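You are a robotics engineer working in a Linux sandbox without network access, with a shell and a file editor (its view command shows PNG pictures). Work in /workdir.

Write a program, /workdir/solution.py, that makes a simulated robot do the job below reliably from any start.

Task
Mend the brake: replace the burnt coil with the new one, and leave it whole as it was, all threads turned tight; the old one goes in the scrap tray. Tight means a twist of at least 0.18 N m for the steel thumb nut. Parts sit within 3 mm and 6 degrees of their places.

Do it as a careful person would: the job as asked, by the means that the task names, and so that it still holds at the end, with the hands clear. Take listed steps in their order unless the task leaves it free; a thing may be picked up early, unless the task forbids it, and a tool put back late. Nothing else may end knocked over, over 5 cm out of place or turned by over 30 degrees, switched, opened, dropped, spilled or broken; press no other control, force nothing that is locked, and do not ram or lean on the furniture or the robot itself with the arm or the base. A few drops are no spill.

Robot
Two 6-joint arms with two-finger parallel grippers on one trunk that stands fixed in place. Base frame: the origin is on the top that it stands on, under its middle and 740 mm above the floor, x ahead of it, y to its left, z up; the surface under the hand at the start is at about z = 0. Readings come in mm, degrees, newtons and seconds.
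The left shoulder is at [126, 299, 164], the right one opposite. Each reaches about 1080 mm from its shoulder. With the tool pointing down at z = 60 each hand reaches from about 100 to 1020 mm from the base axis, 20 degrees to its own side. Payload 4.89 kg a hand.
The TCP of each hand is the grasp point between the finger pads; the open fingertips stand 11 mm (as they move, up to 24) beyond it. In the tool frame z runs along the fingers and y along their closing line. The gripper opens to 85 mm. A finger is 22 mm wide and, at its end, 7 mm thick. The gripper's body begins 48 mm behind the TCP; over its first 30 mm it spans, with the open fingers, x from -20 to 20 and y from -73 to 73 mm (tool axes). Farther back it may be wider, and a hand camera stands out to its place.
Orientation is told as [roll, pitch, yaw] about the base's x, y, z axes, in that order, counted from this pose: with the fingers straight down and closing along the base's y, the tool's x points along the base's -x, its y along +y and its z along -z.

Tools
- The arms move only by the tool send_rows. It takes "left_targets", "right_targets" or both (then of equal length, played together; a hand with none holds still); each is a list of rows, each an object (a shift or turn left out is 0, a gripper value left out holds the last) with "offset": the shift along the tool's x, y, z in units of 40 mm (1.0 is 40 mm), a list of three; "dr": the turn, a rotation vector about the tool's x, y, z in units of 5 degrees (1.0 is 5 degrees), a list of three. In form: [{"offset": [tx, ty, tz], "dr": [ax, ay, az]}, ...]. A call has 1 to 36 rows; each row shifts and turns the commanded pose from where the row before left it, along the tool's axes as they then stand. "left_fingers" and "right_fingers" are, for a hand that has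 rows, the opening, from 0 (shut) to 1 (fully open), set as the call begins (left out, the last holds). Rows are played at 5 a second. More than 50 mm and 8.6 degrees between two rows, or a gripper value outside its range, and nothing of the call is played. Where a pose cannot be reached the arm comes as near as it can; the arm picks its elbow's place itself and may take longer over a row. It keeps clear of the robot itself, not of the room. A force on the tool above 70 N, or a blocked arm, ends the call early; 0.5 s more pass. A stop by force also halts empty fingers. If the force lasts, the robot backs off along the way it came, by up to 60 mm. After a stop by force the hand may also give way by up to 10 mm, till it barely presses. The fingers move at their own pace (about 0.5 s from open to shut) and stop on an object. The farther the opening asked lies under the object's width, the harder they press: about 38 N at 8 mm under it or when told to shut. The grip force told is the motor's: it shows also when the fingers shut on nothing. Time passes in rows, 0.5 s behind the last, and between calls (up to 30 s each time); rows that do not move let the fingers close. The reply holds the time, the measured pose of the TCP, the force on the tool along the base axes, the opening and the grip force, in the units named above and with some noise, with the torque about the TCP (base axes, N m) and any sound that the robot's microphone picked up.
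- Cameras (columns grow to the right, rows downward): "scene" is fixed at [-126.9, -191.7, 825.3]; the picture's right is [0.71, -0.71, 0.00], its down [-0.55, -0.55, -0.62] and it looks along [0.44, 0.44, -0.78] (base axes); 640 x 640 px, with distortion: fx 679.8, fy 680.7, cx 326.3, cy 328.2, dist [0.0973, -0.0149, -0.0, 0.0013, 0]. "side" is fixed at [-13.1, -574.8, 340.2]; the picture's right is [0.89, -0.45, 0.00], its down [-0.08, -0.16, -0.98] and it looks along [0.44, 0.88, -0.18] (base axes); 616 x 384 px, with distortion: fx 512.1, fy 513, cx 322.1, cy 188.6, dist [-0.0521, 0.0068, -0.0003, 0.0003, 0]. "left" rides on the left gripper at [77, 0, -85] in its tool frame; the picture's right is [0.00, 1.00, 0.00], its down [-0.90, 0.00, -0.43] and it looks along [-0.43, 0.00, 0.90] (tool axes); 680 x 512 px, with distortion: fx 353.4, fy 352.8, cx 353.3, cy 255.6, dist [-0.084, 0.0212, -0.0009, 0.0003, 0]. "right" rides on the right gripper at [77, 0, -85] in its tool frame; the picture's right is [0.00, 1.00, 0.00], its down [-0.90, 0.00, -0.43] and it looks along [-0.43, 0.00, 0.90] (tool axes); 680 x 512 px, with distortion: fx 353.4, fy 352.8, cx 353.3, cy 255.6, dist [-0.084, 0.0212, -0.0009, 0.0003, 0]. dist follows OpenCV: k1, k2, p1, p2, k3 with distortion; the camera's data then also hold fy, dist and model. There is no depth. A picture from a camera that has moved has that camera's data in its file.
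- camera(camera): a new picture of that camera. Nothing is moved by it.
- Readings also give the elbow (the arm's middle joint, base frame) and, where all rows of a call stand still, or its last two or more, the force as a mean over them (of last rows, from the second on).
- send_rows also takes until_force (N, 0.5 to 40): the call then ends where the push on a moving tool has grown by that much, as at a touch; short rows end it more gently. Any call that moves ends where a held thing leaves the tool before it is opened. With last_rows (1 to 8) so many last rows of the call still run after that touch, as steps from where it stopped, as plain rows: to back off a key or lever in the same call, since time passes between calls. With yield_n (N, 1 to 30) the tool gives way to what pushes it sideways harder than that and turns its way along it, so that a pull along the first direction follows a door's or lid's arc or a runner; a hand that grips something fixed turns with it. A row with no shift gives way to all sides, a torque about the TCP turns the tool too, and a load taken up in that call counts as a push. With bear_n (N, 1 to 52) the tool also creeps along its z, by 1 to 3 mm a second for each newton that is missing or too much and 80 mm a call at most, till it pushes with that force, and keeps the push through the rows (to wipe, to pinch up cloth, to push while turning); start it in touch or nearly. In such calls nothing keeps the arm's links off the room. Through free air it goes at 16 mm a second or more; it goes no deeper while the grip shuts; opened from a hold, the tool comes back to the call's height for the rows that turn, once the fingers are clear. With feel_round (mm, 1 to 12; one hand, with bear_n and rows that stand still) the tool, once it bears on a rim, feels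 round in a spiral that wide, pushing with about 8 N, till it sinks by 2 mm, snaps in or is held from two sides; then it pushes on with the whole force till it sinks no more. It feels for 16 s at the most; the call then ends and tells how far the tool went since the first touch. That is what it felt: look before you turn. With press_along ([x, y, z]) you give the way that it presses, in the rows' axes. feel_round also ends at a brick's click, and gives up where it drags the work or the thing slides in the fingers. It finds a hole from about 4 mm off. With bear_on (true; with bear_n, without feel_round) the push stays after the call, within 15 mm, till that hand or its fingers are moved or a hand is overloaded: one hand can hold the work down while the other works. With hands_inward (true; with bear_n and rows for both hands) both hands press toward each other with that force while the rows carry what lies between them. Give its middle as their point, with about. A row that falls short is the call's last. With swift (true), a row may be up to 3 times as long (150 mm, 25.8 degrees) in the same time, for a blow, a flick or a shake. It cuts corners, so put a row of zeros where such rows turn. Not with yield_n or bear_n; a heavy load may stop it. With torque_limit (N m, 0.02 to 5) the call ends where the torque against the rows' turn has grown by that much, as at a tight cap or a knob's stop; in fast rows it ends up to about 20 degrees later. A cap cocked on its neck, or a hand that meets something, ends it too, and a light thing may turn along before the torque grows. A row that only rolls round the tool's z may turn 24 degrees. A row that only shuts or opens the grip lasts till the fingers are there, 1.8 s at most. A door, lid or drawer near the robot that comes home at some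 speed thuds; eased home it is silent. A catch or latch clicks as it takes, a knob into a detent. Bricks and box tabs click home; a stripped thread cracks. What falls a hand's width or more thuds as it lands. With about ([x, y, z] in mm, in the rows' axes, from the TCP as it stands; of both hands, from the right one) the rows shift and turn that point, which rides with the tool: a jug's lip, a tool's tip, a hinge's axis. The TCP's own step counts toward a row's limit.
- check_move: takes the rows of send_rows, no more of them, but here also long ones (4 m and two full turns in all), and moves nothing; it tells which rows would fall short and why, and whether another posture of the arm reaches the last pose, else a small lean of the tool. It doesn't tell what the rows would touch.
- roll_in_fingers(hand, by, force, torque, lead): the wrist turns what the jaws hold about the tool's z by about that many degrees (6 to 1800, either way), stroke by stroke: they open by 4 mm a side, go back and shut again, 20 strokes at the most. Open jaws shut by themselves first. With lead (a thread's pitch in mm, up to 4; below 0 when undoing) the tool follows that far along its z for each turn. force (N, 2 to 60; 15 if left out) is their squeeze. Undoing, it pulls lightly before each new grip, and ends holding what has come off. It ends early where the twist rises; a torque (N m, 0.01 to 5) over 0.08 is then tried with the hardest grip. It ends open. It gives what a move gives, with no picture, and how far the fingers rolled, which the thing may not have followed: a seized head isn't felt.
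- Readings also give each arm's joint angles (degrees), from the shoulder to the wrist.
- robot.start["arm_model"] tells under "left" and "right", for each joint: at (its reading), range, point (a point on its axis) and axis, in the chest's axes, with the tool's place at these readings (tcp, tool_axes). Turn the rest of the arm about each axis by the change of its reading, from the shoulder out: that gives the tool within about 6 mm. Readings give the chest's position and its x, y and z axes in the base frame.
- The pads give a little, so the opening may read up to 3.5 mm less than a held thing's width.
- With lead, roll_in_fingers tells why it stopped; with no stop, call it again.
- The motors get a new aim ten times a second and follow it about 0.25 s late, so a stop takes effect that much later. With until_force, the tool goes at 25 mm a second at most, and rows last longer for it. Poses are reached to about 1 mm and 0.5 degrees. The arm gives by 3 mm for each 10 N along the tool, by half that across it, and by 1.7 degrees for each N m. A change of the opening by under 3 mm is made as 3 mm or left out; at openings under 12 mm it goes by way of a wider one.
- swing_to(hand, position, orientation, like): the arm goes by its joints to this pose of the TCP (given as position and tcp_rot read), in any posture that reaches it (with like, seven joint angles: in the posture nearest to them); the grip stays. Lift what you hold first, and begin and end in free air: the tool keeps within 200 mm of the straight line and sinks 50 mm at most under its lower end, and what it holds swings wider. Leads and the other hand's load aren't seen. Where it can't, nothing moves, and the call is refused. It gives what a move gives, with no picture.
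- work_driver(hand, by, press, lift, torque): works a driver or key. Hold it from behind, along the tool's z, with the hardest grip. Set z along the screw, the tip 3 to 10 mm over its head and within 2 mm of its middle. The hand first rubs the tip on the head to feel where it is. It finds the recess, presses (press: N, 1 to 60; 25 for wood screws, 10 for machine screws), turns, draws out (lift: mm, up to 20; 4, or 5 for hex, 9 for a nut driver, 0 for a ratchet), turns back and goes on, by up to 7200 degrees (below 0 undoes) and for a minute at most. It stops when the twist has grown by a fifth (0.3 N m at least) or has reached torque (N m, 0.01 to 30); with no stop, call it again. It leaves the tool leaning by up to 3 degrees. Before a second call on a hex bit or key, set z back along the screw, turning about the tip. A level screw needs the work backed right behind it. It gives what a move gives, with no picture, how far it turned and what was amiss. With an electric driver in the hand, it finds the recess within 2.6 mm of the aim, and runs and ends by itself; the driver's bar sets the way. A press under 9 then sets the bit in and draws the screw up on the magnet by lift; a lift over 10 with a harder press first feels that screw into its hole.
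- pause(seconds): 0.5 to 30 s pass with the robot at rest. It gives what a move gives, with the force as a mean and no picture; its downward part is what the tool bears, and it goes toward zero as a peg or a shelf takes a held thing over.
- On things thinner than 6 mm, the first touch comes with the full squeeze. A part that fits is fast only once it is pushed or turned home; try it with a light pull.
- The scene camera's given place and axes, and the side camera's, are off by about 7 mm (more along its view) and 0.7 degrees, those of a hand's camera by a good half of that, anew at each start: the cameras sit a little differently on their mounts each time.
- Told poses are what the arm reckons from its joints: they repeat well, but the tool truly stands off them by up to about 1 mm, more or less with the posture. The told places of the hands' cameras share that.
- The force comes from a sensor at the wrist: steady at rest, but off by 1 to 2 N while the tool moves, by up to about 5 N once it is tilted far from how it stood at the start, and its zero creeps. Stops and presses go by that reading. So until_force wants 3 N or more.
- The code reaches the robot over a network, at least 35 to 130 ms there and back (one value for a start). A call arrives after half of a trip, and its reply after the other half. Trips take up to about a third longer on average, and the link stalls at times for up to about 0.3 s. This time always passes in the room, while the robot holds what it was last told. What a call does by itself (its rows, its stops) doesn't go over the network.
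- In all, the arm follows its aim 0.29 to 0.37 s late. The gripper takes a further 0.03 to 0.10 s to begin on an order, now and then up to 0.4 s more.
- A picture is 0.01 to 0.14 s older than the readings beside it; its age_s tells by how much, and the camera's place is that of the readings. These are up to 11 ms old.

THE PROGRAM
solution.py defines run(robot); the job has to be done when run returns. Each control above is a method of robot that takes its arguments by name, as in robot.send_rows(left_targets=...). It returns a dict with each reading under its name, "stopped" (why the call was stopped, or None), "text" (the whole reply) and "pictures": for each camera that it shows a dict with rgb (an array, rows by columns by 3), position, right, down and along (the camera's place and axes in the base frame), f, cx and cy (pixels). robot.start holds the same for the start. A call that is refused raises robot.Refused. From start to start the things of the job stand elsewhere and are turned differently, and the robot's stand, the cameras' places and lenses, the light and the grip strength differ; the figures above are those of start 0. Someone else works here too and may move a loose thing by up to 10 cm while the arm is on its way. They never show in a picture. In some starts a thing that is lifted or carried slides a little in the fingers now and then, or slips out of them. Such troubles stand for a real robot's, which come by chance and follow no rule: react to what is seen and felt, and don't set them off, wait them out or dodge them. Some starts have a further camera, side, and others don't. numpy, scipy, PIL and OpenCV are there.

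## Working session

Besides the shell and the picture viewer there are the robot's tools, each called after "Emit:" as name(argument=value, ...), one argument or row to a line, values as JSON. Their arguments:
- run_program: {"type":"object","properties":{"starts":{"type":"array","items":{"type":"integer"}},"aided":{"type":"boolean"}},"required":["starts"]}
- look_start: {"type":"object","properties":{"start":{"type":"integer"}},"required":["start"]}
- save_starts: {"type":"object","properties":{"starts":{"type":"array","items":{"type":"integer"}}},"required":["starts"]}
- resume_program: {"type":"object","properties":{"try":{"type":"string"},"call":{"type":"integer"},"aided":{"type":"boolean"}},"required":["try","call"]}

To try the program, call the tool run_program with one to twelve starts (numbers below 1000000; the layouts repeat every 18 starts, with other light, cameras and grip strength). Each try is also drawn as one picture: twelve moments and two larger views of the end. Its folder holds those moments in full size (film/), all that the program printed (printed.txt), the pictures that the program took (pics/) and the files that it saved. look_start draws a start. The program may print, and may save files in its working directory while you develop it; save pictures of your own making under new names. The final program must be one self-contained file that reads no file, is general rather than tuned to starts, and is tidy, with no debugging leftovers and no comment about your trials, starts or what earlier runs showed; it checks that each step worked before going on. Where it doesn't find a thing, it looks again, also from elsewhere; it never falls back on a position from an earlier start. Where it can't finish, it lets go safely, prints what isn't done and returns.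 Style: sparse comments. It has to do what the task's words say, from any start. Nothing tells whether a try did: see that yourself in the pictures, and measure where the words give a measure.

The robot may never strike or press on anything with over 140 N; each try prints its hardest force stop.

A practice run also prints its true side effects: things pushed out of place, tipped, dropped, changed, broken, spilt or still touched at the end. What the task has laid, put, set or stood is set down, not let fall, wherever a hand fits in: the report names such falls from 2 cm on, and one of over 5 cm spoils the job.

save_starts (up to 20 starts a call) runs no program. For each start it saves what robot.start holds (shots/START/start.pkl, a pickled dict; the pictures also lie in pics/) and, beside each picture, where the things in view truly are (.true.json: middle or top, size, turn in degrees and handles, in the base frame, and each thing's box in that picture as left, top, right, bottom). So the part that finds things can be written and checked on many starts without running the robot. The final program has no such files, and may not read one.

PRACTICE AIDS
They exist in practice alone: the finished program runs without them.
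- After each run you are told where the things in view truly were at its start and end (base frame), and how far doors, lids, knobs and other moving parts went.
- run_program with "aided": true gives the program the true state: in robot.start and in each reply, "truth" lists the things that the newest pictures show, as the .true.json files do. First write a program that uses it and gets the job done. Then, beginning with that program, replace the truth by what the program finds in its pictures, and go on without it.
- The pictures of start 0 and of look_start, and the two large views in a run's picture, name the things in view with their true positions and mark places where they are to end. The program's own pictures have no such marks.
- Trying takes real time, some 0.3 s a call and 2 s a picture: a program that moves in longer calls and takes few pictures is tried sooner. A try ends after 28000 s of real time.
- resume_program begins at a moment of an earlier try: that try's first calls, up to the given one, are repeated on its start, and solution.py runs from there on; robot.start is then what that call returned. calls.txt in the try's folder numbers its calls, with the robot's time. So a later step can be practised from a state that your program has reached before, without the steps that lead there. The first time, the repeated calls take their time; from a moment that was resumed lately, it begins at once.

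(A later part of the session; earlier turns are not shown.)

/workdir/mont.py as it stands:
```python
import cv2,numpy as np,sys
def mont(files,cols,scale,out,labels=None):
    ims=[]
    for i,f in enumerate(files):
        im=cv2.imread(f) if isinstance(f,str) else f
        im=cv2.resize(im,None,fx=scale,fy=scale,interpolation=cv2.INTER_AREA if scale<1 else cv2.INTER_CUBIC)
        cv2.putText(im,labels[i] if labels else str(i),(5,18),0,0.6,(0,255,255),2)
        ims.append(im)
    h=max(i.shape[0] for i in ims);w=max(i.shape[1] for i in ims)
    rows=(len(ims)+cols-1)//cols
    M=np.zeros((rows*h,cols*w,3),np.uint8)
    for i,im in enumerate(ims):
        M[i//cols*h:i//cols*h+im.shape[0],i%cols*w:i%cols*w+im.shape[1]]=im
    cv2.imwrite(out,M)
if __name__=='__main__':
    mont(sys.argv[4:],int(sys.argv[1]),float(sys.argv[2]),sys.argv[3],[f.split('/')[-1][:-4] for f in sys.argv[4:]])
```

```bash
cd /workdir; cat $(ls -d runs/* | tail -1)/printed.txt | head -c 5200
```

```text
   6.1 right [225.1, 144.7, 150.4] [0.1, 0.3, 90.0] F [0.5, 0.7, 0.3] T [-0.08, 0.06, 0.01] w 85.3 0.0 [60.6, 17.1, 0.0, 99.9, 116.6, 90.1, -29.5] None []
   7.7 right [225.1, 144.7, 150.5] [0.1, 0.2, 89.9] F [0.3, 0.5, 0.2] T [-0.05, 0.03, 0.02] w 85.3 0.1 [60.5, 17.0, 0.0, 99.9, 116.7, 90.0, -29.4] None []
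   9.5 right [225.2, 144.7, 150.5] [0.1, 0.2, 89.9] F [0.4, 0.5, 0.2] T [-0.07, 0.05, 0.01] w 85.3 0.0 [60.5, 17.0, 0.0, 99.9, 116.7, 90.0, -29.4] None []
zero rows
   10.5 right [225.2, 144.7, 150.5] [0.1, 0.2, 89.9] F [0.6, 0.5, 0.1] T [-0.06, 0.07, 0.01] w 85.3 0.1 [60.5, 17.0, 0.0, 99.9, 116.7, 90.0, -29.4] None []
   11.4 right [225.2, 144.7, 150.5] [0.1, 0.2, 89.9] F [0.5, 0.4, 0.1] T [-0.06, 0.05, 0.01] w 85.3 0.0 [60.5, 17.0, 0.0, 99.9, 116.7, 90.0, -29.4] None []
corrections
   12.4 right [225.1, 144.6, 150.4] [-0.2, -0.1, 89.9] F [0.1, 0.5, 0.1] T [-0.06, 0.01, 0.01] w 85.3 0.0 [60.6, 16.9, 0.0, 100.3, 117.4, 90.2, -29.3] None []
   13.3 right [224.5, 145.4, 149.1] [-0.2, -0.1, 89.9] F [0.3, -0.2, -0.1] T [0.03, 0.04, 0.02] w 85.3 0.0 [60.7, 17.0, 0.0, 100.3, 117.5, 90.2, -29.2] None []
   14.3 right [225.2, 144.8, 150.4] [0.5, -0.1, 90.4] F [-0.3, 0.0, -0.4] T [0.0, -0.05, 0.0] w 85.3 0.1 [60.3, 16.9, 0.0, 100.1, 116.9, 89.5, -30.1] None []
small steps z
   15.2 right [225.3, 144.8, 150.4] [0.5, -0.1, 90.4] F [-0.4, 0.3, -0.5] T [-0.04, -0.07, 0.0] w 85.3 0.1 [60.3, 16.9, 0.0, 100.1, 116.9, 89.5, -30.1] None []
   16.2 right [225.4, 144.6, 149.2] [0.5, -0.1, 90.4] F [-0.3, -0.4, -0.6] T [0.04, -0.04, 0.0] w 85.3 0.1 [60.3, 17.0, 0.0, 100.2, 117.0, 89.5, -30.1] None []
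   17.1 right [225.4, 144.6, 149.2] [0.5, -0.1, 90.4] F [-0.4, -0.3, -0.5] T [0.03, -0.07, 0.01] w 85.3 0.1 [60.3, 17.0, 0.0, 100.2, 117.0, 89.5, -30.1] None []
   18.1 right [225.3, 144.7, 148.3] [0.5, -0.1, 90.4] F [-0.2, -0.1, -0.5] T [0.01, -0.03, 0.01] w 85.3 0.1 [60.3, 17.1, 0.0, 100.3, 117.2, 89.5, -30.1] None []
   19.0 right [225.3, 144.7, 148.3] [0.5, -0.1, 90.4] F [-0.2, -0.1, -0.6] T [0.01, -0.03, 0.01] w 85.3 0.1 [60.3, 17.1, 0.0, 100.3, 117.2, 89.5, -30.1] None []
small steps x
   19.9 right [225.3, 144.7, 148.3] [0.5, -0.1, 90.4] F [-0.6, -0.1, -0.4] T [0.01, -0.08, 0.01] w 85.3 0.2 [60.3, 17.1, 0.0, 100.3, 117.2, 89.5, -30.1] None []
   20.9 right [225.3, 144.7, 148.3] [0.5, -0.1, 90.4] F [-0.2, -0.3, -0.3] T [0.04, -0.03, 0.01] w 85.3 0.1 [60.3, 17.1, 0.0, 100.3, 117.2, 89.5, -30.1] None []
   21.8 right [225.3, 144.7, 148.3] [0.5, -0.1, 90.4] F [-0.4, -0.1, -0.3] T [0.0, -0.05, 0.0] w 85.3 0.0 [60.3, 17.1, 0.0, 100.3, 117.2, 89.5, -30.1] None []
   22.7 right [225.3, 144.7, 148.3] [0.5, -0.1, 90.4] F [-0.2, 0.0, -0.2] T [0.0, -0.03, 0.0] w 85.3 0.1 [60.3, 17.1, 0.0, 100.3, 117.2, 89.5, -30.1] None []
   23.7 right [225.4, 143.5, 147.9] [0.5, -0.1, 90.4] F [0.0, 0.0, 0.0] T [0.01, 0.01, 0.01] w 85.3 0.1 [60.3, 16.9, 0.0, 100.4, 117.2, 89.5, -30.1] None []
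big steps
   25.0 right [225.4, 143.7, 188.1] [0.5, -0.1, 90.4] F [-0.3, 0.2, -0.4] T [-0.03, -0.04, 0.0] w 85.3 0.0 [60.3, 14.7, 0.0, 97.0, 111.5, 89.5, -30.1] None []
   26.4 right [224.7, 143.6, 147.9] [0.5, -0.1, 90.4] F [-0.2, -0.7, 0.5] T [0.08, -0.03, 0.02] w 85.3 0.0 [60.3, 16.9, 0.0, 100.5, 117.3, 89.5, -30.1] None []
   27.7 right [225.6, 142.9, 188.3] [0.5, -0.1, 90.4] F [0.0, 0.6, -0.4] T [-0.08, 0.01, 0.0] w 85.3 0.0 [60.2, 14.6, 0.0, 97.1, 111.5, 89.5, -30.2] None []
   29.1 right [225.3, 143.8, 147.8] [0.5, -0.1, 90.4] F [-0.3, 0.1, 0.6] T [-0.01, -0.04, 0.02] w 85.3 0.0 [60.3, 17.0, 0.0, 100.4, 117.3, 89.5, -30.1] None []
   30.3 right [225.3, 143.8, 147.8] [0.5, -0.1, 90.4] F [-0.4, 0.0, 0.4] T [0.01, -0.04, 0.01] w 45.2 0.1 [60.3, 17.0, 0.0, 100.4, 117.3, 89.5, -30.1] None []
   35.0 right [223.9, 145.3, 149.3] [0.2, -0.2, -123.9] F [-0.2, 0.0, -0.5] T [0.0, -0.03, 0.01] w 45.2 0.0 [60.8, 17.1, 0.0, 99.9, 116.8, 90.2, -175.4] None []
   36.0 right [223.3, 146.1, 148.7] [0.2, -0.2, -123.9] F [0.2, -0.5, -0.7] T [0.06, 0.01, 0.01] w 45.2 0.1 [60.9, 17.2, 0.0, 99.9, 116.9, 90.2, -175.2] None []
   36.9 right [221.7, 146.0, 147.7] [0.7, -0.3, -123.4] F [0.1, -0.6, -0.1] T [0.08, 0.0, 0.0] w 45.2 0.0 [61.2, 17.4, 0.0, 99.9, 116.9, 90.7, -175.4] None []
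['right hand out of reach, approached as far as the arm can: row 1 (row 1: joint 6 at its end (1 is at the shoulder); short by 14.0 mm and 8.0 degrees)', "right joints allow a turn about the tool's z of: [350.0, 0.0]"] clock: 36.9
left_position: [-100.1, 779.7, 350.1]
left_tcp_rot: [-0.2, 0.0, 119.8]
left_contact_force: [0.3, 0.0, 0.1]
left_torque: [0.0, 0.0, 0.03]
left_grip_width: 85.3
left_grip_force: 0.2
left_joint angles: [-134.0, -16.5, 0.0, 103.5, 86.9, 89.8, -14.2]
left_elbow: [149.0, 337.9, 570.9]
right_position: [221.7, 146.0, 147.7]
right_tcp_rot: [0.7, -0.3, -123.4]
right_contact_force: [0.1, -0.6, -0.1]
right_torque: [0.08, 0.0, 0.0]
right_grip_width: 45.2
right_grip_force: 0.0
right_joint angles: [61.2, 17.4, 0.0, 99.9, 116.9, 90.7, -175.4]
right_elbow: [114.9, -305.0, 570.0]
right hand out of reach, approached as far as the arm can: row 1 (row 1: joint 6 at its end (1 is at the shoulder); short by 14.0 mm and 8.0 degrees)
right joints allow a turn about the tool's z of: [350.0, 0.0]
```

```bash
cd /workdir
cat > lib0.py <<'E'
import numpy as np, cv2, pickle, time
from scipy.spatial.transform import Rotation as Rot
R0=np.diag([-1.,1,-1])
def rmat(rpy): return Rot.from_euler('xyz',rpy,degrees=True).as_matrix()@R0
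def extra(d):
    return [l for l in d['text'].split('\n') if not l.startswith(('left_','right_','chest','clock','right joints allow','left joints allow'))]
class X:
    def __init__(s,robot):
        s.r=robot; s.last=robot.start
        if 'right_position' not in s.last: s.last=robot.pause(seconds=0.5)
        s.sync()
    def sync(s):
        d=s.last
        s.p=np.array(d['right_position'],float); s.a=np.array(d['right_tcp_rot'],float)
        j=d['right_joint angles']; s.a[2]+=360*round((j[0]-j[6]-s.a[2])/360)
    def brief(s,h='right'):
        d=s.last
        print('  ',d['clock'],d[h+'_position'],d[h+'_tcp_rot'],'F',d[h+'_contact_force'],'T',d[h+'_torque'],'w',d[h+'_grip_width'],d[h+'_grip_force'],d['stopped'] or '',extra(d) or '')
    def go(s,p1=None,a1=None,step=40,astep=None,fingers=None,hold=0,n=None,quiet=False,**kw):
        p1=s.p.copy() if p1 is None else np.array(p1,float)
        a1=s.a.copy() if a1 is None else (np.array([0,0,a1],float) if np.isscalar(a1) else np.array(a1,float))
        if astep is None: astep=23 if np.allclose(a1[:2],s.a[:2]) and np.allclose(a1[:2],0) and np.linalg.norm((p1-s.p))<0.01 else 8
        n=n or max(1,int(np.ceil(max(np.linalg.norm(p1-s.p)/step,np.linalg.norm(a1-s.a)/astep))))
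        rows=[]
        for k in range(n):
            Ra=rmat(s.a+(a1-s.a)*k/n);Rb=rmat(s.a+(a1-s.a)*(k+1)/n)
            rows.append({'offset':[float(v) for v in np.round(Ra.T@(p1-s.p)/n/40,7)],'dr':[float(v) for v in np.round(np.degrees(Rot.from_matrix(Ra.T@Rb).as_rotvec())/5,7)]})
        rows+=[{}]*hold
        s.p,s.a=p1,a1
        for i in range(0,len(rows),36):
            a={'right_targets':rows[i:i+36]}
            if fingers is not None: a['right_fingers']=fingers/85
            s.last=s.r.send_rows(**a,**kw)
            if s.last['stopped']: s.sync(); break
        if not quiet: s.brief()
        return s.last
    def z(s,z,**kw): return s.go([s.p[0],s.p[1],z],**kw)
    def grip(s,w,**kw): return s.go(fingers=w,**kw)
    def snap(s,name,cam='right'):
        d=s.r.camera(camera=cam)
        p=d['pictures'][cam]
        cv2.imwrite(name+'.png',p['rgb'][:,:,::-1])
        d['pose']=(s.last['right_position'],s.last['right_tcp_rot'],s.last['right_grip_width'])
        pickle.dump(d,open(name+'.pkl','wb'))
        return d
    def truth(s,d=None,names=None):
        d=d or s.last
        t=d.get('truth')
        if t is None: print('no truth'); return
        for q in t:
            if 'centre' in q and (names is None or any(n in q['name'] for n in names)): print('      T',q['name'],q['centre'],q['yaw'],q['tilt'])
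E
cat lib0.py > solution.py; cat >> solution.py <<'E'
def run(robot):
    x=X(robot)
    x.last=robot.swing_to(hand='left',position=[-100,780,350],orientation=[0,0,120])
    x.go([225,145,150],-105,fingers=40)
    x.z(103.5)
    x.grip(0)
    for i in range(8): x.go(None,x.a[2]+2)
    x.truth(x.snap('b0'),['nut'])
    try:
        x.go(x.p+[0,0,0.9],225,astep=23)
    except robot.Refused as e:
        print(e); x.sync(); x.a[:2]=0; x.go(None,225,astep=23)
    x.truth(x.snap('b1'),['nut'])
    z=104.4
    for i in range(7):
        x.grip(36,quiet=True); x.go(None,-105,quiet=True); x.z(z,quiet=True); x.grip(0,quiet=True); x.go(None,225); z+=330/360
        x.z(z+2); x.truth(x.snap(f'b{i+2}'),['nut']); x.z(z,quiet=True)
E
```

```text
(no output)
```

Emit:
run_program(
  starts=[0],
  aided=true,
)

```text
start 0: the program ran to its end; ended at 110 s after 71 calls; force stops 0; side effects: sb nut is still touched; picture: runs/005_start0/film.png
truly, at the start (base frame, mm): spool brake body middle [225.0, 200.0, 43.0], turned -90.0 degrees; new coil middle [303.0, 309.0, 15.0], turned -17.0 degrees; steel coil shell middle [225.0, 200.0, 37.0], turned -90.0 degrees; lined brake disc middle [225.0, 200.0, 60.0], turned -90.0 degrees; orange brake bridge middle [225.0, 200.0, 73.0], turned -90.0 degrees; steel thumb nut middle [225.0, 255.0, 86.0], turned -90.0 degrees; steel thumb nut middle [225.0, 145.0, 86.0], turned -90.0 degrees; scrap tray top [209.0, -18.0, 4.0], turned -94.0 degrees; leaflet middle [513.0, 74.0, 133.0], turned -96.0 degrees; scrap tray middle [209.0, -18.0, 14.0], turned -94.0 degrees
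truly, at the end (base frame, mm): spool brake body middle [225.0, 200.0, 43.0], turned -90.0 degrees; new coil middle [303.0, 309.0, 15.0], turned -17.0 degrees; steel coil shell middle [225.0, 200.0, 37.0], turned -90.0 degrees; lined brake disc middle [225.0, 200.0, 60.0], turned -90.0 degrees; orange brake bridge middle [225.0, 200.0, 73.0], turned -90.0 degrees; steel thumb nut middle [225.0, 255.0, 86.0], turned -90.0 degrees; steel thumb nut middle [225.0, 145.0, 93.0], turned 30.0 degrees; scrap tray top [209.0, -18.0, 4.0], turned -94.0 degrees; scrap tray middle [209.0, -18.0, 14.0], turned -94.0 degrees; leaflet middle [513.0, 74.0, 133.0], turned -96.0 degrees
, 255.0, 86.0] -90.0 0
      T steel thumb nut [225.0, 145.0, 86.0] -74.0 0
   20.1 [224.9, 144.8, 105.5] [0.1, 0.0, -135.2] F [0.1, -0.1, 0.4] T [0.02, -0.05, -0.02] w 25.2 37.3  
      T steel thumb nut [225.0, 255.0, 86.0] -90.0 0
      T steel thumb nut [225.0, 145.0, 87.0] -120.0 0
   30.9 [224.6, 144.7, 106.7] [0.0, -0.1, -134.8] F [0.6, -1.2, 3.0] T [0.01, -0.02, -0.02] w 25.5 37.9  
   31.9 [224.6, 144.7, 106.7] [0.0, -0.1, -134.9] F [0.6, 1.0, -5.4] T [0.02, -0.04, 0.03] w 25.5 38.1  
      T steel thumb nut [225.0, 255.0, 86.0] -90.0 0
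      T steel thumb nut [225.0, 145.0, 88.0] -150.0 0
   43.7 [224.7, 144.6, 107.4] [0.0, -0.1, -134.7] F [0.7, -0.8, 2.3] T [0.0, 0.03, -0.02] w 25.5 37.5  
   44.6 [224.7, 144.6, 107.4] [0.0, -0.1, -134.8] F [1.2, 0.8, -5.9] T [0.05, 0.06, 0.04] w 25.5 37.4  
      T steel thumb nut [225.0, 255.0, 86.0] -90.0 0
      T steel thumb nut [225.0, 145.0, 89.0] 180.0 0
   56.6 [224.7, 144.9, 108.6] [-0.1, 0.1, -134.8] F [0.2, -0.8, 2.4] T [0.0, -0.01, -0.02] w 25.2 37.8  
   57.5 [224.7, 144.9, 108.6] [-0.1, 0.1, -134.9] F [0.6, 1.1, -6.0] T [0.02, -0.04, 0.04] w 25.2 37.8  
      T steel thumb nut [225.0, 255.0, 86.0] -90.0 0
      T steel thumb nut [225.0, 145.0, 90.0] 150.0 0
   69.3 [224.9, 144.8, 109.1] [-0.1, 0.0, -134.9] F [-0.2, -0.1, 1.9] T [-0.09, -0.01, -0.02] w 25.2 38.0  
   70.3 [224.9, 144.8, 109.1] [-0.1, 0.0, -135.0] F [0.3, 1.5, -6.6] T [-0.05, -0.05, 0.03] w 25.2 37.5  
      T steel thumb nut [225.0, 255.0, 86.0] -90.0 0
      T steel thumb nut [225.0, 145.0, 91.0] 120.0 0
   82.1 [224.9, 144.9, 110.2] [0.0, 0.0, -134.8] F [0.3, 0.3, 2.4] T [-0.1, 0.02, -0.02] w 25.5 37.5  
   83.0 [224.9, 144.9, 110.2] [0.0, 0.0, -134.9] F [0.7, 1.9, -5.8] T [-0.09, -0.02, 0.02] w 25.5 37.8  
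      T steel thumb nut [225.0, 255.0, 86.0] -90.0 0
      T steel thumb nut [225.0, 145.0, 92.0] 90.0 0
   95.0 [224.6, 144.8, 110.4] [0.0, -0.1, -134.9] F [0.3, -0.3, -0.6] T [0.04, 0.06, 0.01] w 25.5 37.5  
   95.9 [224.6, 144.5, 112.6] [0.0, -0.1, -134.9] F [0.0, 0.2, -1.2] T [-0.05, 0.01, 0.02] w 25.5 37.7  
      T steel thumb nut [225.0, 255.0, 86.0] -90.0 0
      T steel thumb nut [225.0, 145.0, 95.0] 59.0 0
   107.9 [224.4, 145.0, 111.0] [0.1, -0.1, -134.7] F [0.2, 0.8, -0.4] T [-0.12, -0.02, 0.01] w 25.5 37.6  
   108.8 [224.6, 144.9, 113.6] [0.1, -0.1, -134.8] F [0.6, 0.5, -1.5] T [-0.07, 0.1, 0.0] w 25.5 37.4  
      T steel thumb nut [225.0, 255.0, 86.0] -90.0 0
      T steel thumb nut [225.0, 145.0, 95.0] 30.0 0
```

```bash
cd /workdir; cat $(ls -d runs/* | tail -1)/printed.txt | head -c 3000
```

```text
   6.5 [224.2, 144.7, 150.6] [-0.1, -0.2, -105.0] F [0.5, 0.1, -0.3] T [-0.01, 0.07, 0.01] w 40.3 0.1  
   7.7 [224.6, 144.9, 104.2] [-0.1, -0.2, -104.9] F [0.0, 0.3, 0.1] T [-0.04, 0.01, 0.01] w 40.3 0.0  
   8.8 [225.0, 144.7, 104.5] [0.0, -0.1, -104.9] F [2.6, 3.1, -0.2] T [0.03, 0.11, 0.01] w 25.2 37.6  
   9.8 [225.0, 144.7, 104.5] [0.0, -0.1, -103.1] F [2.1, 2.6, -0.3] T [0.0, 0.02, -0.1] w 25.2 37.8  
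   10.7 [225.0, 144.7, 104.5] [0.0, 0.0, -101.2] F [2.4, 3.7, 0.2] T [-0.09, -0.02, -0.07] w 25.2 38.7  
   11.7 [225.0, 144.6, 104.5] [0.0, 0.1, -99.2] F [2.7, 2.6, 0.5] T [0.09, -0.04, -0.03] w 25.2 37.7  
   12.6 [225.0, 144.6, 104.5] [0.0, 0.1, -97.2] F [3.3, 3.1, 0.0] T [0.08, 0.13, -0.04] w 25.2 38.2  
   13.6 [225.0, 144.6, 104.5] [0.0, 0.2, -95.1] F [2.7, 2.5, 0.4] T [-0.01, -0.15, 0.02] w 25.2 37.8  
   14.5 [225.1, 144.6, 104.5] [0.0, 0.3, -93.1] F [2.7, 3.0, 0.3] T [-0.08, -0.12, 0.02] w 25.2 37.3  
   15.4 [225.1, 144.5, 104.5] [0.0, 0.3, -91.2] F [3.4, 2.6, 0.9] T [0.0, 0.02, -0.01] w 25.2 37.9  
   16.4 [225.1, 144.5, 104.5] [-0.1, 0.3, -89.2] F [3.4, 3.0, 0.2] T [0.0, -0.01, -0.01] w 25.2 37.8  
      T steel thumb nut [225.0, 255.0, 86.0] -90.0 0
      T steel thumb nut [225.0, 145.0, 86.0] -74.0 0
   20.1 [224.9, 144.8, 105.5] [0.1, 0.0, -135.2] F [0.1, -0.1, 0.4] T [0.02, -0.05, -0.02] w 25.2 37.3  
      T steel thumb nut [225.0, 255.0, 86.0] -90.0 0
      T steel thumb nut [225.0, 145.0, 87.0] -120.0 0
   30.9 [224.6, 144.7, 106.7] [0.0, -0.1, -134.8] F [0.6, -1.2, 3.0] T [0.01, -0.02, -0.02] w 25.5 37.9  
   31.9 [224.6, 144.7, 106.7] [0.0, -0.1, -134.9] F [0.6, 1.0, -5.4] T [0.02, -0.04, 0.03] w 25.5 38.1  
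      T steel thumb nut [225.0, 255.0, 86.0] -90.0 0
      T steel thumb nut [225.0, 145.0, 88.0] -150.0 0
   43.7 [224.7, 144.6, 107.4] [0.0, -0.1, -134.7] F [0.7, -0.8, 2.3] T [0.0, 0.03, -0.02] w 25.5 37.5  
   44.6 [224.7, 144.6, 107.4] [0.0, -0.1, -134.8] F [1.2, 0.8, -5.9] T [0.05, 0.06, 0.04] w 25.5 37.4  
      T steel thumb nut [225.0, 255.0, 86.0] -90.0 0
      T steel thumb nut [225.0, 145.0, 89.0] 180.0 0
   56.6 [224.7, 144.9, 108.6] [-0.1, 0.1, -134.8] F [0.2, -0.8, 2.4] T [0.0, -0.01, -0.02] w 25.2 37.8  
   57.5 [224.7, 144.9, 108.6] [-0.1, 0.1, -134.9] F [0.6, 1.1, -6.0] T [0.02, -0.04, 0.04] w 25.2 37.8  
      T steel thumb nut [225.0, 255.0, 86.0] -90.0 0
      T steel thumb nut [225.0, 145.0, 90.0] 150.0 0
   69.3 [224.9, 144.8, 109.1] [-0.1, 0.0, -134.9] F [-0.2, -0.1, 1.9] T [-0.09, -0.01, -0.02] w 25.2 38.0  
   70.3 [224.9, 144.8, 109.1] [-0.1, 0.0, -135.0] F [0.3, 1.5, -6.6] T [-0.05, -0.05, 0.03] w 25.2 37.5  
      T steel thumb nut [225.0, 255.0, 86.0] -90.0 0
      T steel thumb nut [225.0, 145.0, 91.0] 120.0 0
   82.1 [224.9, 144.9, 110.2] [0.0, 0.0, -134.8] F [0.3, 0.3, 2.4] T [-0.1, 0.02, -0.02] w 25.5 37.5  
   83.0 [224.9, 144.9, 110.2] [0.0, 0.0, -134.9] F [0.7, 1.9, -5.8] T [-0.09, -0.02, 0.02] w 25.5 37.8  
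      T steel thumb nut [225.0, 255.0, 86.0] -90.0 0
      T steel thumb n
```

```bash
cd /workdir
cat lib0.py > solution.py; cat >> solution.py <<'E'
def run(robot):
    x=X(robot); x.a[:2]=0; x.p=np.array([225,145,112.8])
    x.z(135); x.snap('c0')
    x.go([120,120,135],90); x.z(30); x.z(24,until_force=3,step=2); x.grip(40); x.z(80); x.truth(x.snap('c1'),['nut'])
    x.z(150); x.go([225,255,150],-105,fingers=40); z=103.5
    for i in range(7):
        x.grip(36,quiet=True); x.go(None,-105,quiet=True); x.z(z,quiet=True); x.grip(0,quiet=True); x.go(x.p+[0,0,0.92],225,astep=23); z+=330/360
    x.z(135); x.go([120,170,135],90); x.z(30); x.z(24,until_force=3,step=2); x.grip(40); x.z(150)
    x.go([225,200,130],90); x.snap('c2'); x.go(None,0); x.snap('c3'); x.go(None,90)
    x.z(93,fingers=45); x.snap('c4'); x.grip(0); x.z(135); x.snap('c5')
    x.go([345,150,135]); x.z(30); x.z(22,until_force=3,step=2); x.grip(45); x.z(130); x.truth(x.snap('c6'),['bridge'])
    x.go([225,200,130],90); x.snap('c7'); x.go(None,0); x.snap('c8'); x.go(None,90)
    x.z(76,fingers=70); x.grip(0); x.z(135); x.snap('c9')
    x.go([330,0,135]); x.z(30); x.z(18,until_force=3,step=2); x.grip(70); x.z(100); x.truth(x.snap('c10'),['disc'])
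    x.z(130);x.go([225,200,130],90); x.snap('c11'); x.go(None,0); x.snap('c12'); x.go(None,90)
    x.z(56,fingers=75); x.grip(0); x.z(145); x.snap('c13')
    x.go([330,-100,145]); x.z(45); x.z(30,until_force=3,step=2); x.grip(75); x.z(100); x.truth(x.snap('c14'),['shell'])
    x.z(130);x.go([225,200,130],90); x.snap('c15'); x.go(None,0); x.truth(x.snap('c16'),['coil']); x.go(None,90)
    x.z(52,fingers=70); x.grip(0); x.z(145); x.snap('c17')
    x.go([209,-18,145]); x.z(45); x.z(30,until_force=3,step=2); x.grip(65); x.z(100); x.truth(x.snap('c18'),['coil'])
    x.z(130);x.go([225,200,130],90,fingers=85); x.snap('c19'); x.go(None,0); x.snap('c20'); x.go([300,200,110],[0,-25,0]); x.snap('c21')
    x.go([225,200,130],[0,0,0]);x.go([190,200,130],[0,0,0]); x.go([200,200,130],[0,-30,0]); x.snap('c22')
E
```

```text
(no output)
```

Emit:
resume_program(
  try="005_start0",
  call=71,
  aided=true,
)

```text
start 0: the program ran to its end; ended at 295 s after 125 calls; force stops 0; side effects: none; picture: runs/006_start0/film.png
truly, at the start (base frame, mm): spool brake body middle [225.0, 200.0, 43.0], turned -90.0 degrees; new coil middle [303.0, 309.0, 15.0], turned -17.0 degrees; steel coil shell middle [225.0, 200.0, 37.0], turned -90.0 degrees; lined brake disc middle [225.0, 200.0, 60.0], turned -90.0 degrees; orange brake bridge middle [225.0, 200.0, 73.0], turned -90.0 degrees; steel thumb nut middle [225.0, 255.0, 86.0], turned -90.0 degrees; steel thumb nut middle [225.0, 145.0, 86.0], turned -90.0 degrees; scrap tray top [209.0, -18.0, 4.0], turned -94.0 degrees; leaflet middle [513.0, 74.0, 133.0], turned -96.0 degrees; scrap tray middle [209.0, -18.0, 14.0], turned -94.0 degrees
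truly, at the end (base frame, mm): spool brake body middle [225.0, 200.0, 43.0], turned -90.0 degrees; new coil middle [303.0, 309.0, 15.0], turned -17.0 degrees; steel coil shell middle [330.0, -100.0, 17.0], turned -90.0 degrees; lined brake disc middle [331.0, 1.0, 6.0], turned -90.0 degrees; orange brake bridge middle [344.0, 149.0, 5.0], turned -90.0 degrees; steel thumb nut middle [121.0, 170.0, 8.0], turned -76.0 degrees; steel thumb nut middle [119.0, 119.0, 8.0], turned -105.0 degrees; burnt coil middle [209.0, -19.0, 19.0], turned -90.0 degrees; scrap tray top [209.0, -18.0, 4.0], turned -94.0 degrees; scrap tray middle [209.0, -18.0, 14.0], turned -94.0 degrees; leaflet middle [513.0, 74.0, 133.0], turned -96.0 degrees
.0] w 75.1 0.1  
   268.8 [224.9, 200.0, 130.6] [-0.2, 0.2, 89.8] F [0.3, -0.8, -1.3] T [0.11, 0.03, 0.0] w 75.1 0.1  
   270.4 [224.7, 199.9, 130.6] [0.1, 0.0, -0.2] F [-0.2, -0.8, -0.5] T [0.12, -0.04, 0.0] w 75.1 0.1  
      T new coil [303.0, 309.0, 15.0] -17.0 0
      T steel coil shell [330.0, -100.0, 17.0] -90.0 0
      T burnt coil [224.0, 200.0, 35.0] -90.0 0
   272.1 [225.3, 200.5, 130.4] [0.1, 0.0, 90.0] F [0.0, 0.1, -0.5] T [-0.03, -0.01, -0.01] w 75.1 0.0  
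   273.2 [225.0, 200.5, 51.9] [0.2, 0.1, 90.0] F [-0.5, -0.1, -0.2] T [0.01, -0.07, 0.0] w 70.5 0.1  
   275.2 [224.9, 200.4, 52.1] [0.2, 0.0, 90.0] F [-0.9, -0.1, 0.1] T [0.05, -0.1, 0.01] w 48.1 37.5  
   276.6 [225.5, 199.8, 145.6] [0.2, 0.0, 90.0] F [-0.3, -0.3, -3.4] T [0.05, -0.03, -0.01] w 48.1 37.7  
   278.6 [208.8, -18.2, 144.6] [0.2, 0.0, 90.0] F [0.4, 0.5, -2.3] T [-0.09, 0.06, 0.01] w 48.1 37.5  
   280.0 [209.2, -18.0, 45.7] [0.1, 0.0, 90.0] F [-0.3, 0.0, -2.5] T [0.0, -0.04, 0.02] w 48.1 37.4  
   282.1 [208.9, -18.2, 36.0] [0.2, 0.0, 90.0] F [0.3, -0.3, -2.1] T [0.04, 0.04, 0.01] w 48.1 38.3 stopped in row 7 (right hand): the force on the tool changed by as much as was asked; the commanded pose now lies on the row's line, as far along as the tool got ["stopped in row 7 (right hand): the force on the tool changed by as much as was asked; the commanded pose now lies on the row's line, as far along as the tool got"]
   283.2 [208.9, -18.2, 36.1] [0.2, 0.0, 90.0] F [0.5, -0.6, 0.0] T [0.07, 0.06, 0.01] w 65.5 0.1  
   284.4 [209.2, -18.1, 100.0] [0.1, 0.0, 90.0] F [0.1, -0.5, -0.6] T [0.07, 0.03, -0.01] w 65.5 0.1  
      T new coil [303.0, 309.0, 15.0] -17.0 0
      T steel coil shell [330.0, -100.0, 17.0] -90.0 0
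      T burnt coil [209.0, -19.0, 19.0] -90.0 0
   285.4 [209.2, -18.0, 130.2] [0.1, -0.1, 90.0] F [-0.2, -0.2, -1.5] T [0.03, -0.02, -0.02] w 65.5 0.0  
   287.4 [224.5, 200.8, 130.2] [0.2, 0.2, 90.0] F [-0.1, -0.4, -0.5] T [0.06, -0.02, -0.01] w 85.3 0.1  
   289.1 [224.7, 200.5, 130.3] [0.1, 0.0, -0.4] F [0.0, -0.3, -1.0] T [0.04, 0.0, 0.0] w 85.3 0.0  
   290.7 [299.9, 200.1, 110.7] [0.0, -24.8, -0.3] F [-0.2, 0.3, -0.5] T [-0.13, -0.08, -0.03] w 85.3 0.1  
   292.4 [224.8, 200.4, 130.9] [0.0, -0.3, -0.2] F [0.1, -0.4, -0.6] T [0.06, 0.02, 0.0] w 85.3 0.2  
   293.3 [190.7, 200.6, 130.2] [0.0, -0.2, -0.2] F [0.7, 0.4, -1.2] T [-0.04, 0.11, 0.01] w 85.3 0.0  
   294.9 [200.0, 200.4, 130.6] [0.0, -29.8, -0.2] F [-0.3, 0.2, -1.2] T [-0.12, -0.13, -0.05] w 85.3 0.0
```

```bash
cd /workdir; cd $(ls -d runs/* | tail -1); pwd; grep -E "  T [a-z]|stop|touch|force" printed.txt | cut -c1-260;  python3 ../../mont.py 3 0.75 ../../v/a.png c0.png c3.png c5.png c8.png c9.png c12.png c13.png c16.png c17.png c18.png c20.png c22.png
```

```text
/workdir/runs/006_start0
   117.9 [118.9, 119.8, 26.8] [0.0, 0.1, 90.2] F [-0.1, -0.2, 0.1] T [0.03, 0.0, 0.01] w 25.5 37.6 stopped in row 3 (right hand): the force on the tool changed by as much as was asked; the commanded pose now lies on the row's line, as far along as the tool got
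      T steel thumb nut [225.0, 255.0, 86.0] -90.0 0
      T steel thumb nut [119.0, 119.0, 8.0] -105.0 0
   210.8 [120.8, 170.5, 28.9] [0.3, -0.1, 90.0] F [-0.1, 0.1, 0.1] T [0.0, -0.01, 0.03] w 25.5 38.2 stopped in row 3 (right hand): the force on the tool changed by as much as was asked; the commanded pose now lies on the row's line, as far along as the tool go
   226.8 [344.3, 148.7, 25.2] [0.1, 0.0, 89.6] F [-0.3, -0.4, 0.7] T [0.03, -0.04, 0.02] w 24.1 37.3 stopped in row 4 (right hand): the force on the tool changed by as much as was asked; the commanded pose now lies on the row's line, as far along as the tool g
      T orange brake bridge [344.0, 149.0, 5.0] -90.0 0
   243.9 [331.2, 0.2, 21.2] [-0.5, 0.0, 89.9] F [-0.2, 0.1, 0.6] T [-0.03, -0.05, 0.01] w 53.9 37.3 stopped in row 6 (right hand): the force on the tool changed by as much as was asked; the commanded pose now lies on the row's line, as far along as the tool go
      T lined brake disc [331.0, 1.0, 6.0] -90.0 0
   263.1 [330.1, -100.1, 36.7] [0.0, 0.1, 90.3] F [0.3, 0.2, 0.3] T [-0.01, 0.04, 0.01] w 56.8 37.9 stopped in row 7 (right hand): the force on the tool changed by as much as was asked; the commanded pose now lies on the row's line, as far along as the tool go
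      T steel coil shell [330.0, -100.0, 17.0] -90.0 0
      T new coil [303.0, 309.0, 15.0] -17.0 0
      T steel coil shell [330.0, -100.0, 17.0] -90.0 0
      T burnt coil [224.0, 200.0, 35.0] -90.0 0
   282.1 [208.9, -18.2, 36.0] [0.2, 0.0, 90.0] F [0.3, -0.3, -2.1] T [0.04, 0.04, 0.01] w 48.1 38.3 stopped in row 7 (right hand): the force on the tool changed by as much as was asked; the commanded pose now lies on the row's line, as far along as the tool go
      T new coil [303.0, 309.0, 15.0] -17.0 0
      T steel coil shell [330.0, -100.0, 17.0] -90.0 0
      T burnt coil [209.0, -19.0, 19.0] -90.0 0
```

View /workdir/v/a.png

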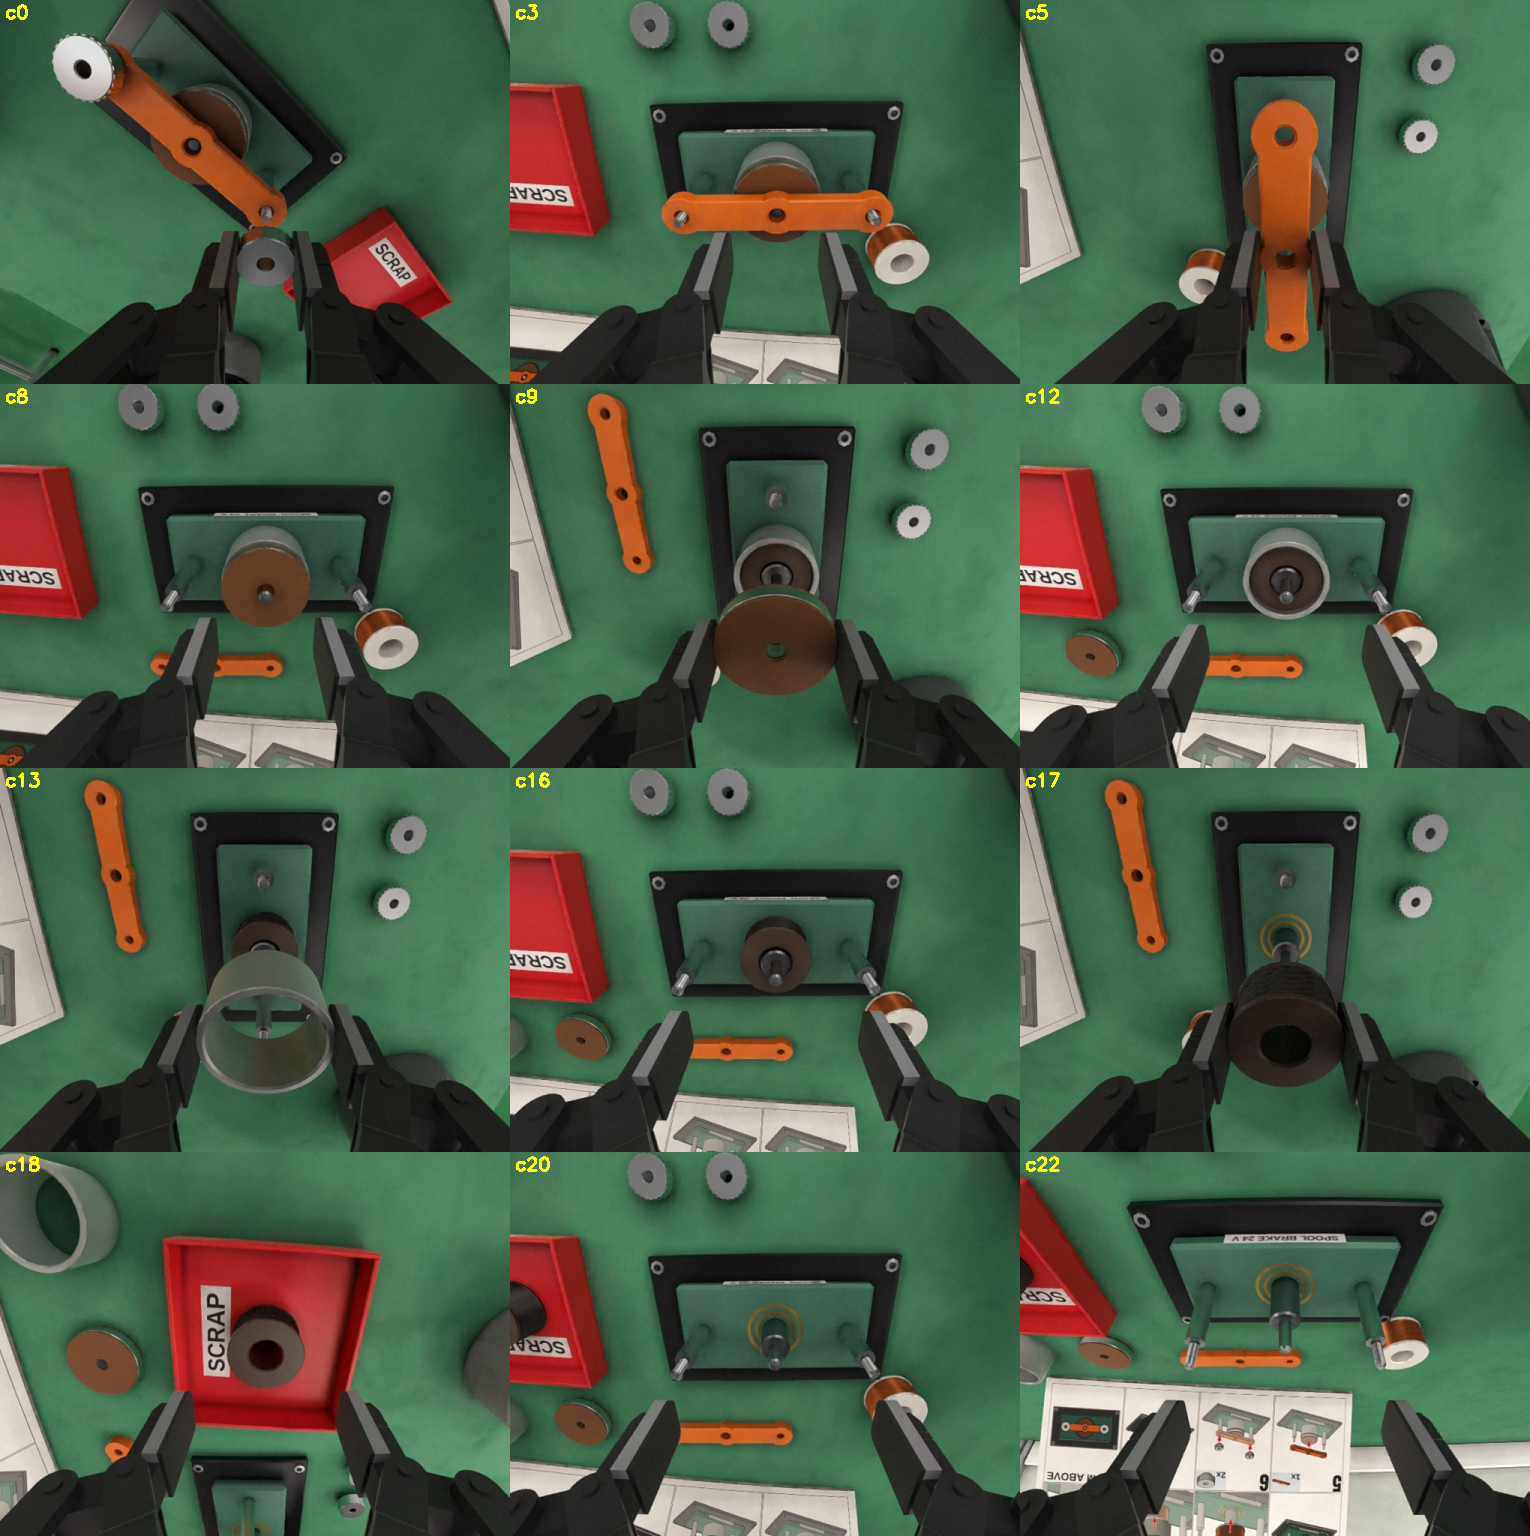

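```bash
cd /workdir; tail -2 runs/006_start0/calls.txt; sed -i "s/d\['stopped'\] or '',extra(d) or ''/[e[:150] for e in extra(d)] or ''/" lib0.py; cat lib0.py > solution.py; cat >> solution.py <<'E'
def run(robot):
    x=X(robot)
    x.go([225,200,140],[0,0,0]); 
    x.go([303,309,140],90); x.z(32,fingers=70); x.grip(0); x.z(145); x.snap('d0')
    x.go([225,200,145]); x.z(115); x.snap('d1'); x.z(48,until_force=6,step=5); x.grip(66); x.z(120); x.truth(x.snap('d2'),['coil'])
    x.z(145,quiet=True);x.go([330,-100,145]); x.z(36,fingers=75); x.grip(0); x.z(145)
    x.go([225,200,145]); x.z(100); x.snap('d3'); x.z(52,until_force=6,step=5); x.grip(75); x.z(120); x.truth(x.snap('d4'),['shell'])
    x.z(145,quiet=True);x.go([331,1,145]); x.z(21.5,fingers=72); x.grip(0); x.z(145)
    x.go([225,200,145]); x.z(108); x.snap('d5'); x.z(72,until_force=6,step=5); x.grip(72); x.z(120); x.truth(x.snap('d6'),['disc'])
    x.z(145,quiet=True);x.go([344,149,145]); x.z(25.5,fingers=45); x.grip(0); x.z(145)
    x.go([225,200,145]); x.z(117); x.snap('d7'); x.z(89,until_force=6,step=5); x.grip(45); x.z(130); x.truth(x.snap('d8'),['bridge'])
    x.z(145,quiet=True);x.go([119,119,145]); x.z(26,fingers=45); x.grip(0); x.z(145)
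    x.go([225,145,145],225); x.z(118); x.snap('d9'); x.z(104,until_force=4,step=2); x.truth(x.snap('d10'),['nut'])
    for i in range(8):
        x.go(x.p+[0,0,-0.9],-105,astep=23,torque_limit=0.1); x.truth(x.snap('d11'),['nut'])
        if x.last['stopped']: break
        x.grip(36,quiet=True); x.go(None,225,quiet=True); x.grip(0)
    for i in range(14):
        x.go(None,x.a[2]-2,hold=2)
E
```

```text
195 294.9 s send_rows
196 295.0 s camera
```

Emit:
resume_program(
  try="006_start0",
  call=196,
  aided=true,
)

```text
start 0: the program ran to its end; ended at 474 s after 113 calls; force stops 0; side effects: none; picture: runs/007_start0/film.png
truly, at the start (base frame, mm): spool brake body middle [225.0, 200.0, 43.0], turned -90.0 degrees; new coil middle [303.0, 309.0, 15.0], turned -17.0 degrees; steel coil shell middle [225.0, 200.0, 37.0], turned -90.0 degrees; lined brake disc middle [225.0, 200.0, 60.0], turned -90.0 degrees; orange brake bridge middle [225.0, 200.0, 73.0], turned -90.0 degrees; steel thumb nut middle [225.0, 255.0, 86.0], turned -90.0 degrees; steel thumb nut middle [225.0, 145.0, 86.0], turned -90.0 degrees; scrap tray top [209.0, -18.0, 4.0], turned -94.0 degrees; leaflet middle [513.0, 74.0, 133.0], turned -96.0 degrees; scrap tray middle [209.0, -18.0, 14.0], turned -94.0 degrees
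truly, at the end (base frame, mm): spool brake body middle [225.0, 200.0, 43.0], turned -90.0 degrees; new coil middle [225.0, 200.0, 35.0], turned -16.0 degrees; steel coil shell middle [226.0, 201.0, 37.0], turned -90.0 degrees; lined brake disc middle [225.0, 200.0, 60.0], turned -90.0 degrees; orange brake bridge middle [227.0, 91.0, 63.0], turned 92.0 degrees; steel thumb nut middle [121.0, 170.0, 8.0], turned -76.0 degrees; steel thumb nut middle [198.0, 97.0, 13.0], turned -15.0 degrees; burnt coil middle [209.0, -19.0, 19.0], turned -90.0 degrees; scrap tray top [209.0, -19.0, 4.0], turned -93.0 degrees; scrap tray middle [209.0, -19.0, 14.0], turned -93.0 degrees; leaflet middle [513.0, 74.0, 133.0], turned -96.0 degrees
.1 [225.4, 144.8, 113.7] [0.0, 0.0, -134.9] F [-0.3, -0.3, 0.5] T [0.04, -0.04, 0.0] w 0.0 30.5 
   427.8 [225.1, 145.0, 112.1] [0.1, -0.1, -104.9] F [0.5, -0.5, -0.4] T [0.07, 0.06, 0.0] w 0.0 30.3 
      T steel thumb nut [121.0, 170.0, 8.0] -76.0 0
      T steel thumb nut [198.0, 97.0, 13.0] -15.0 153
   434.4 [225.0, 144.8, 112.2] [0.1, 0.1, -134.8] F [-0.4, 0.1, -0.6] T [0.0, -0.06, 0.01] w 0.0 30.3 
   438.1 [225.4, 144.5, 111.1] [-0.2, -0.1, -104.9] F [0.6, -0.1, -0.2] T [0.03, 0.09, 0.01] w 0.0 30.6 
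      T steel thumb nut [121.0, 170.0, 8.0] -76.0 0
      T steel thumb nut [198.0, 97.0, 13.0] -15.0 153
   444.4 [225.5, 144.6, 110.6] [0.0, -0.2, -135.0] F [-0.1, -0.6, -0.5] T [0.1, -0.02, 0.0] w 0.0 30.5 
   448.3 [225.3, 144.9, 110.0] [0.1, 0.0, -105.1] F [-0.7, -0.9, 2.8] T [0.04, -0.11, 0.0] w 0.0 29.9 
      T steel thumb nut [121.0, 170.0, 8.0] -76.0 0
      T steel thumb nut [198.0, 97.0, 13.0] -15.0 153
   454.6 [225.2, 145.2, 109.8] [0.0, -0.2, -134.8] F [-0.6, -1.1, 3.1] T [0.1, 0.01, -0.02] w 0.0 30.9 
   456.0 [225.2, 145.2, 109.7] [0.0, -0.1, -136.9] F [0.2, -0.2, 2.7] T [-0.04, 0.04, -0.01] w 0.0 30.1 
   457.3 [225.2, 145.2, 109.7] [0.0, -0.2, -138.8] F [-0.8, -0.4, 2.3] T [0.0, -0.06, 0.0] w 0.0 30.8 
   458.6 [225.2, 145.3, 109.7] [0.0, -0.2, -141.0] F [0.2, -0.4, 2.6] T [0.01, 0.06, 0.0] w 0.0 30.2 
   460.0 [224.9, 145.0, 109.7] [0.0, -0.1, -142.7] F [-0.2, -0.4, 2.9] T [0.0, 0.0, -0.01] w 0.0 30.9 
   461.3 [224.9, 145.0, 109.7] [0.0, -0.1, -144.8] F [0.3, -0.4, 2.4] T [0.04, 0.05, -0.01] w 0.0 30.5 
   462.7 [224.9, 145.1, 109.7] [-0.1, -0.1, -146.9] F [-0.2, -0.4, 2.2] T [0.06, -0.03, -0.01] w 0.0 30.1 
   464.0 [224.9, 145.2, 109.7] [-0.1, -0.1, -149.0] F [0.1, -0.6, 2.6] T [0.07, 0.04, 0.0] w 0.0 30.4 
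   465.4 [224.9, 145.2, 109.7] [-0.1, -0.1, -150.7] F [0.1, -0.5, 3.2] T [0.06, 0.02, -0.01] w 0.0 30.5 
   466.7 [224.9, 145.3, 109.7] [-0.1, -0.1, -152.7] F [-0.5, -0.4, 1.7] T [0.03, -0.06, -0.01] w 0.0 30.6 
   468.1 [224.9, 145.4, 109.7] [-0.1, -0.1, -154.8] F [-0.4, -0.4, 2.3] T [0.03, -0.04, 0.0] w 0.0 30.4 
   469.4 [225.3, 145.1, 109.7] [-0.1, -0.1, -156.8] F [0.3, -0.7, 2.7] T [0.05, 0.07, 0.01] w 0.0 30.4 
   470.8 [225.3, 145.1, 109.7] [-0.1, -0.1, -158.9] F [0.0, -0.3, 2.9] T [0.02, 0.01, 0.0] w 0.0 30.5 
   472.1 [225.3, 145.2, 109.7] [-0.2, -0.1, -161.2] F [-0.6, -0.9, 2.8] T [0.1, -0.08, -0.01] w 0.0 30.1 
   473.5 [225.3, 145.2, 109.7] [-0.2, -0.1, -162.7] F [-0.3, -0.8, 2.9] T [0.08, -0.03, 0.01] w 0.0 30.5
```

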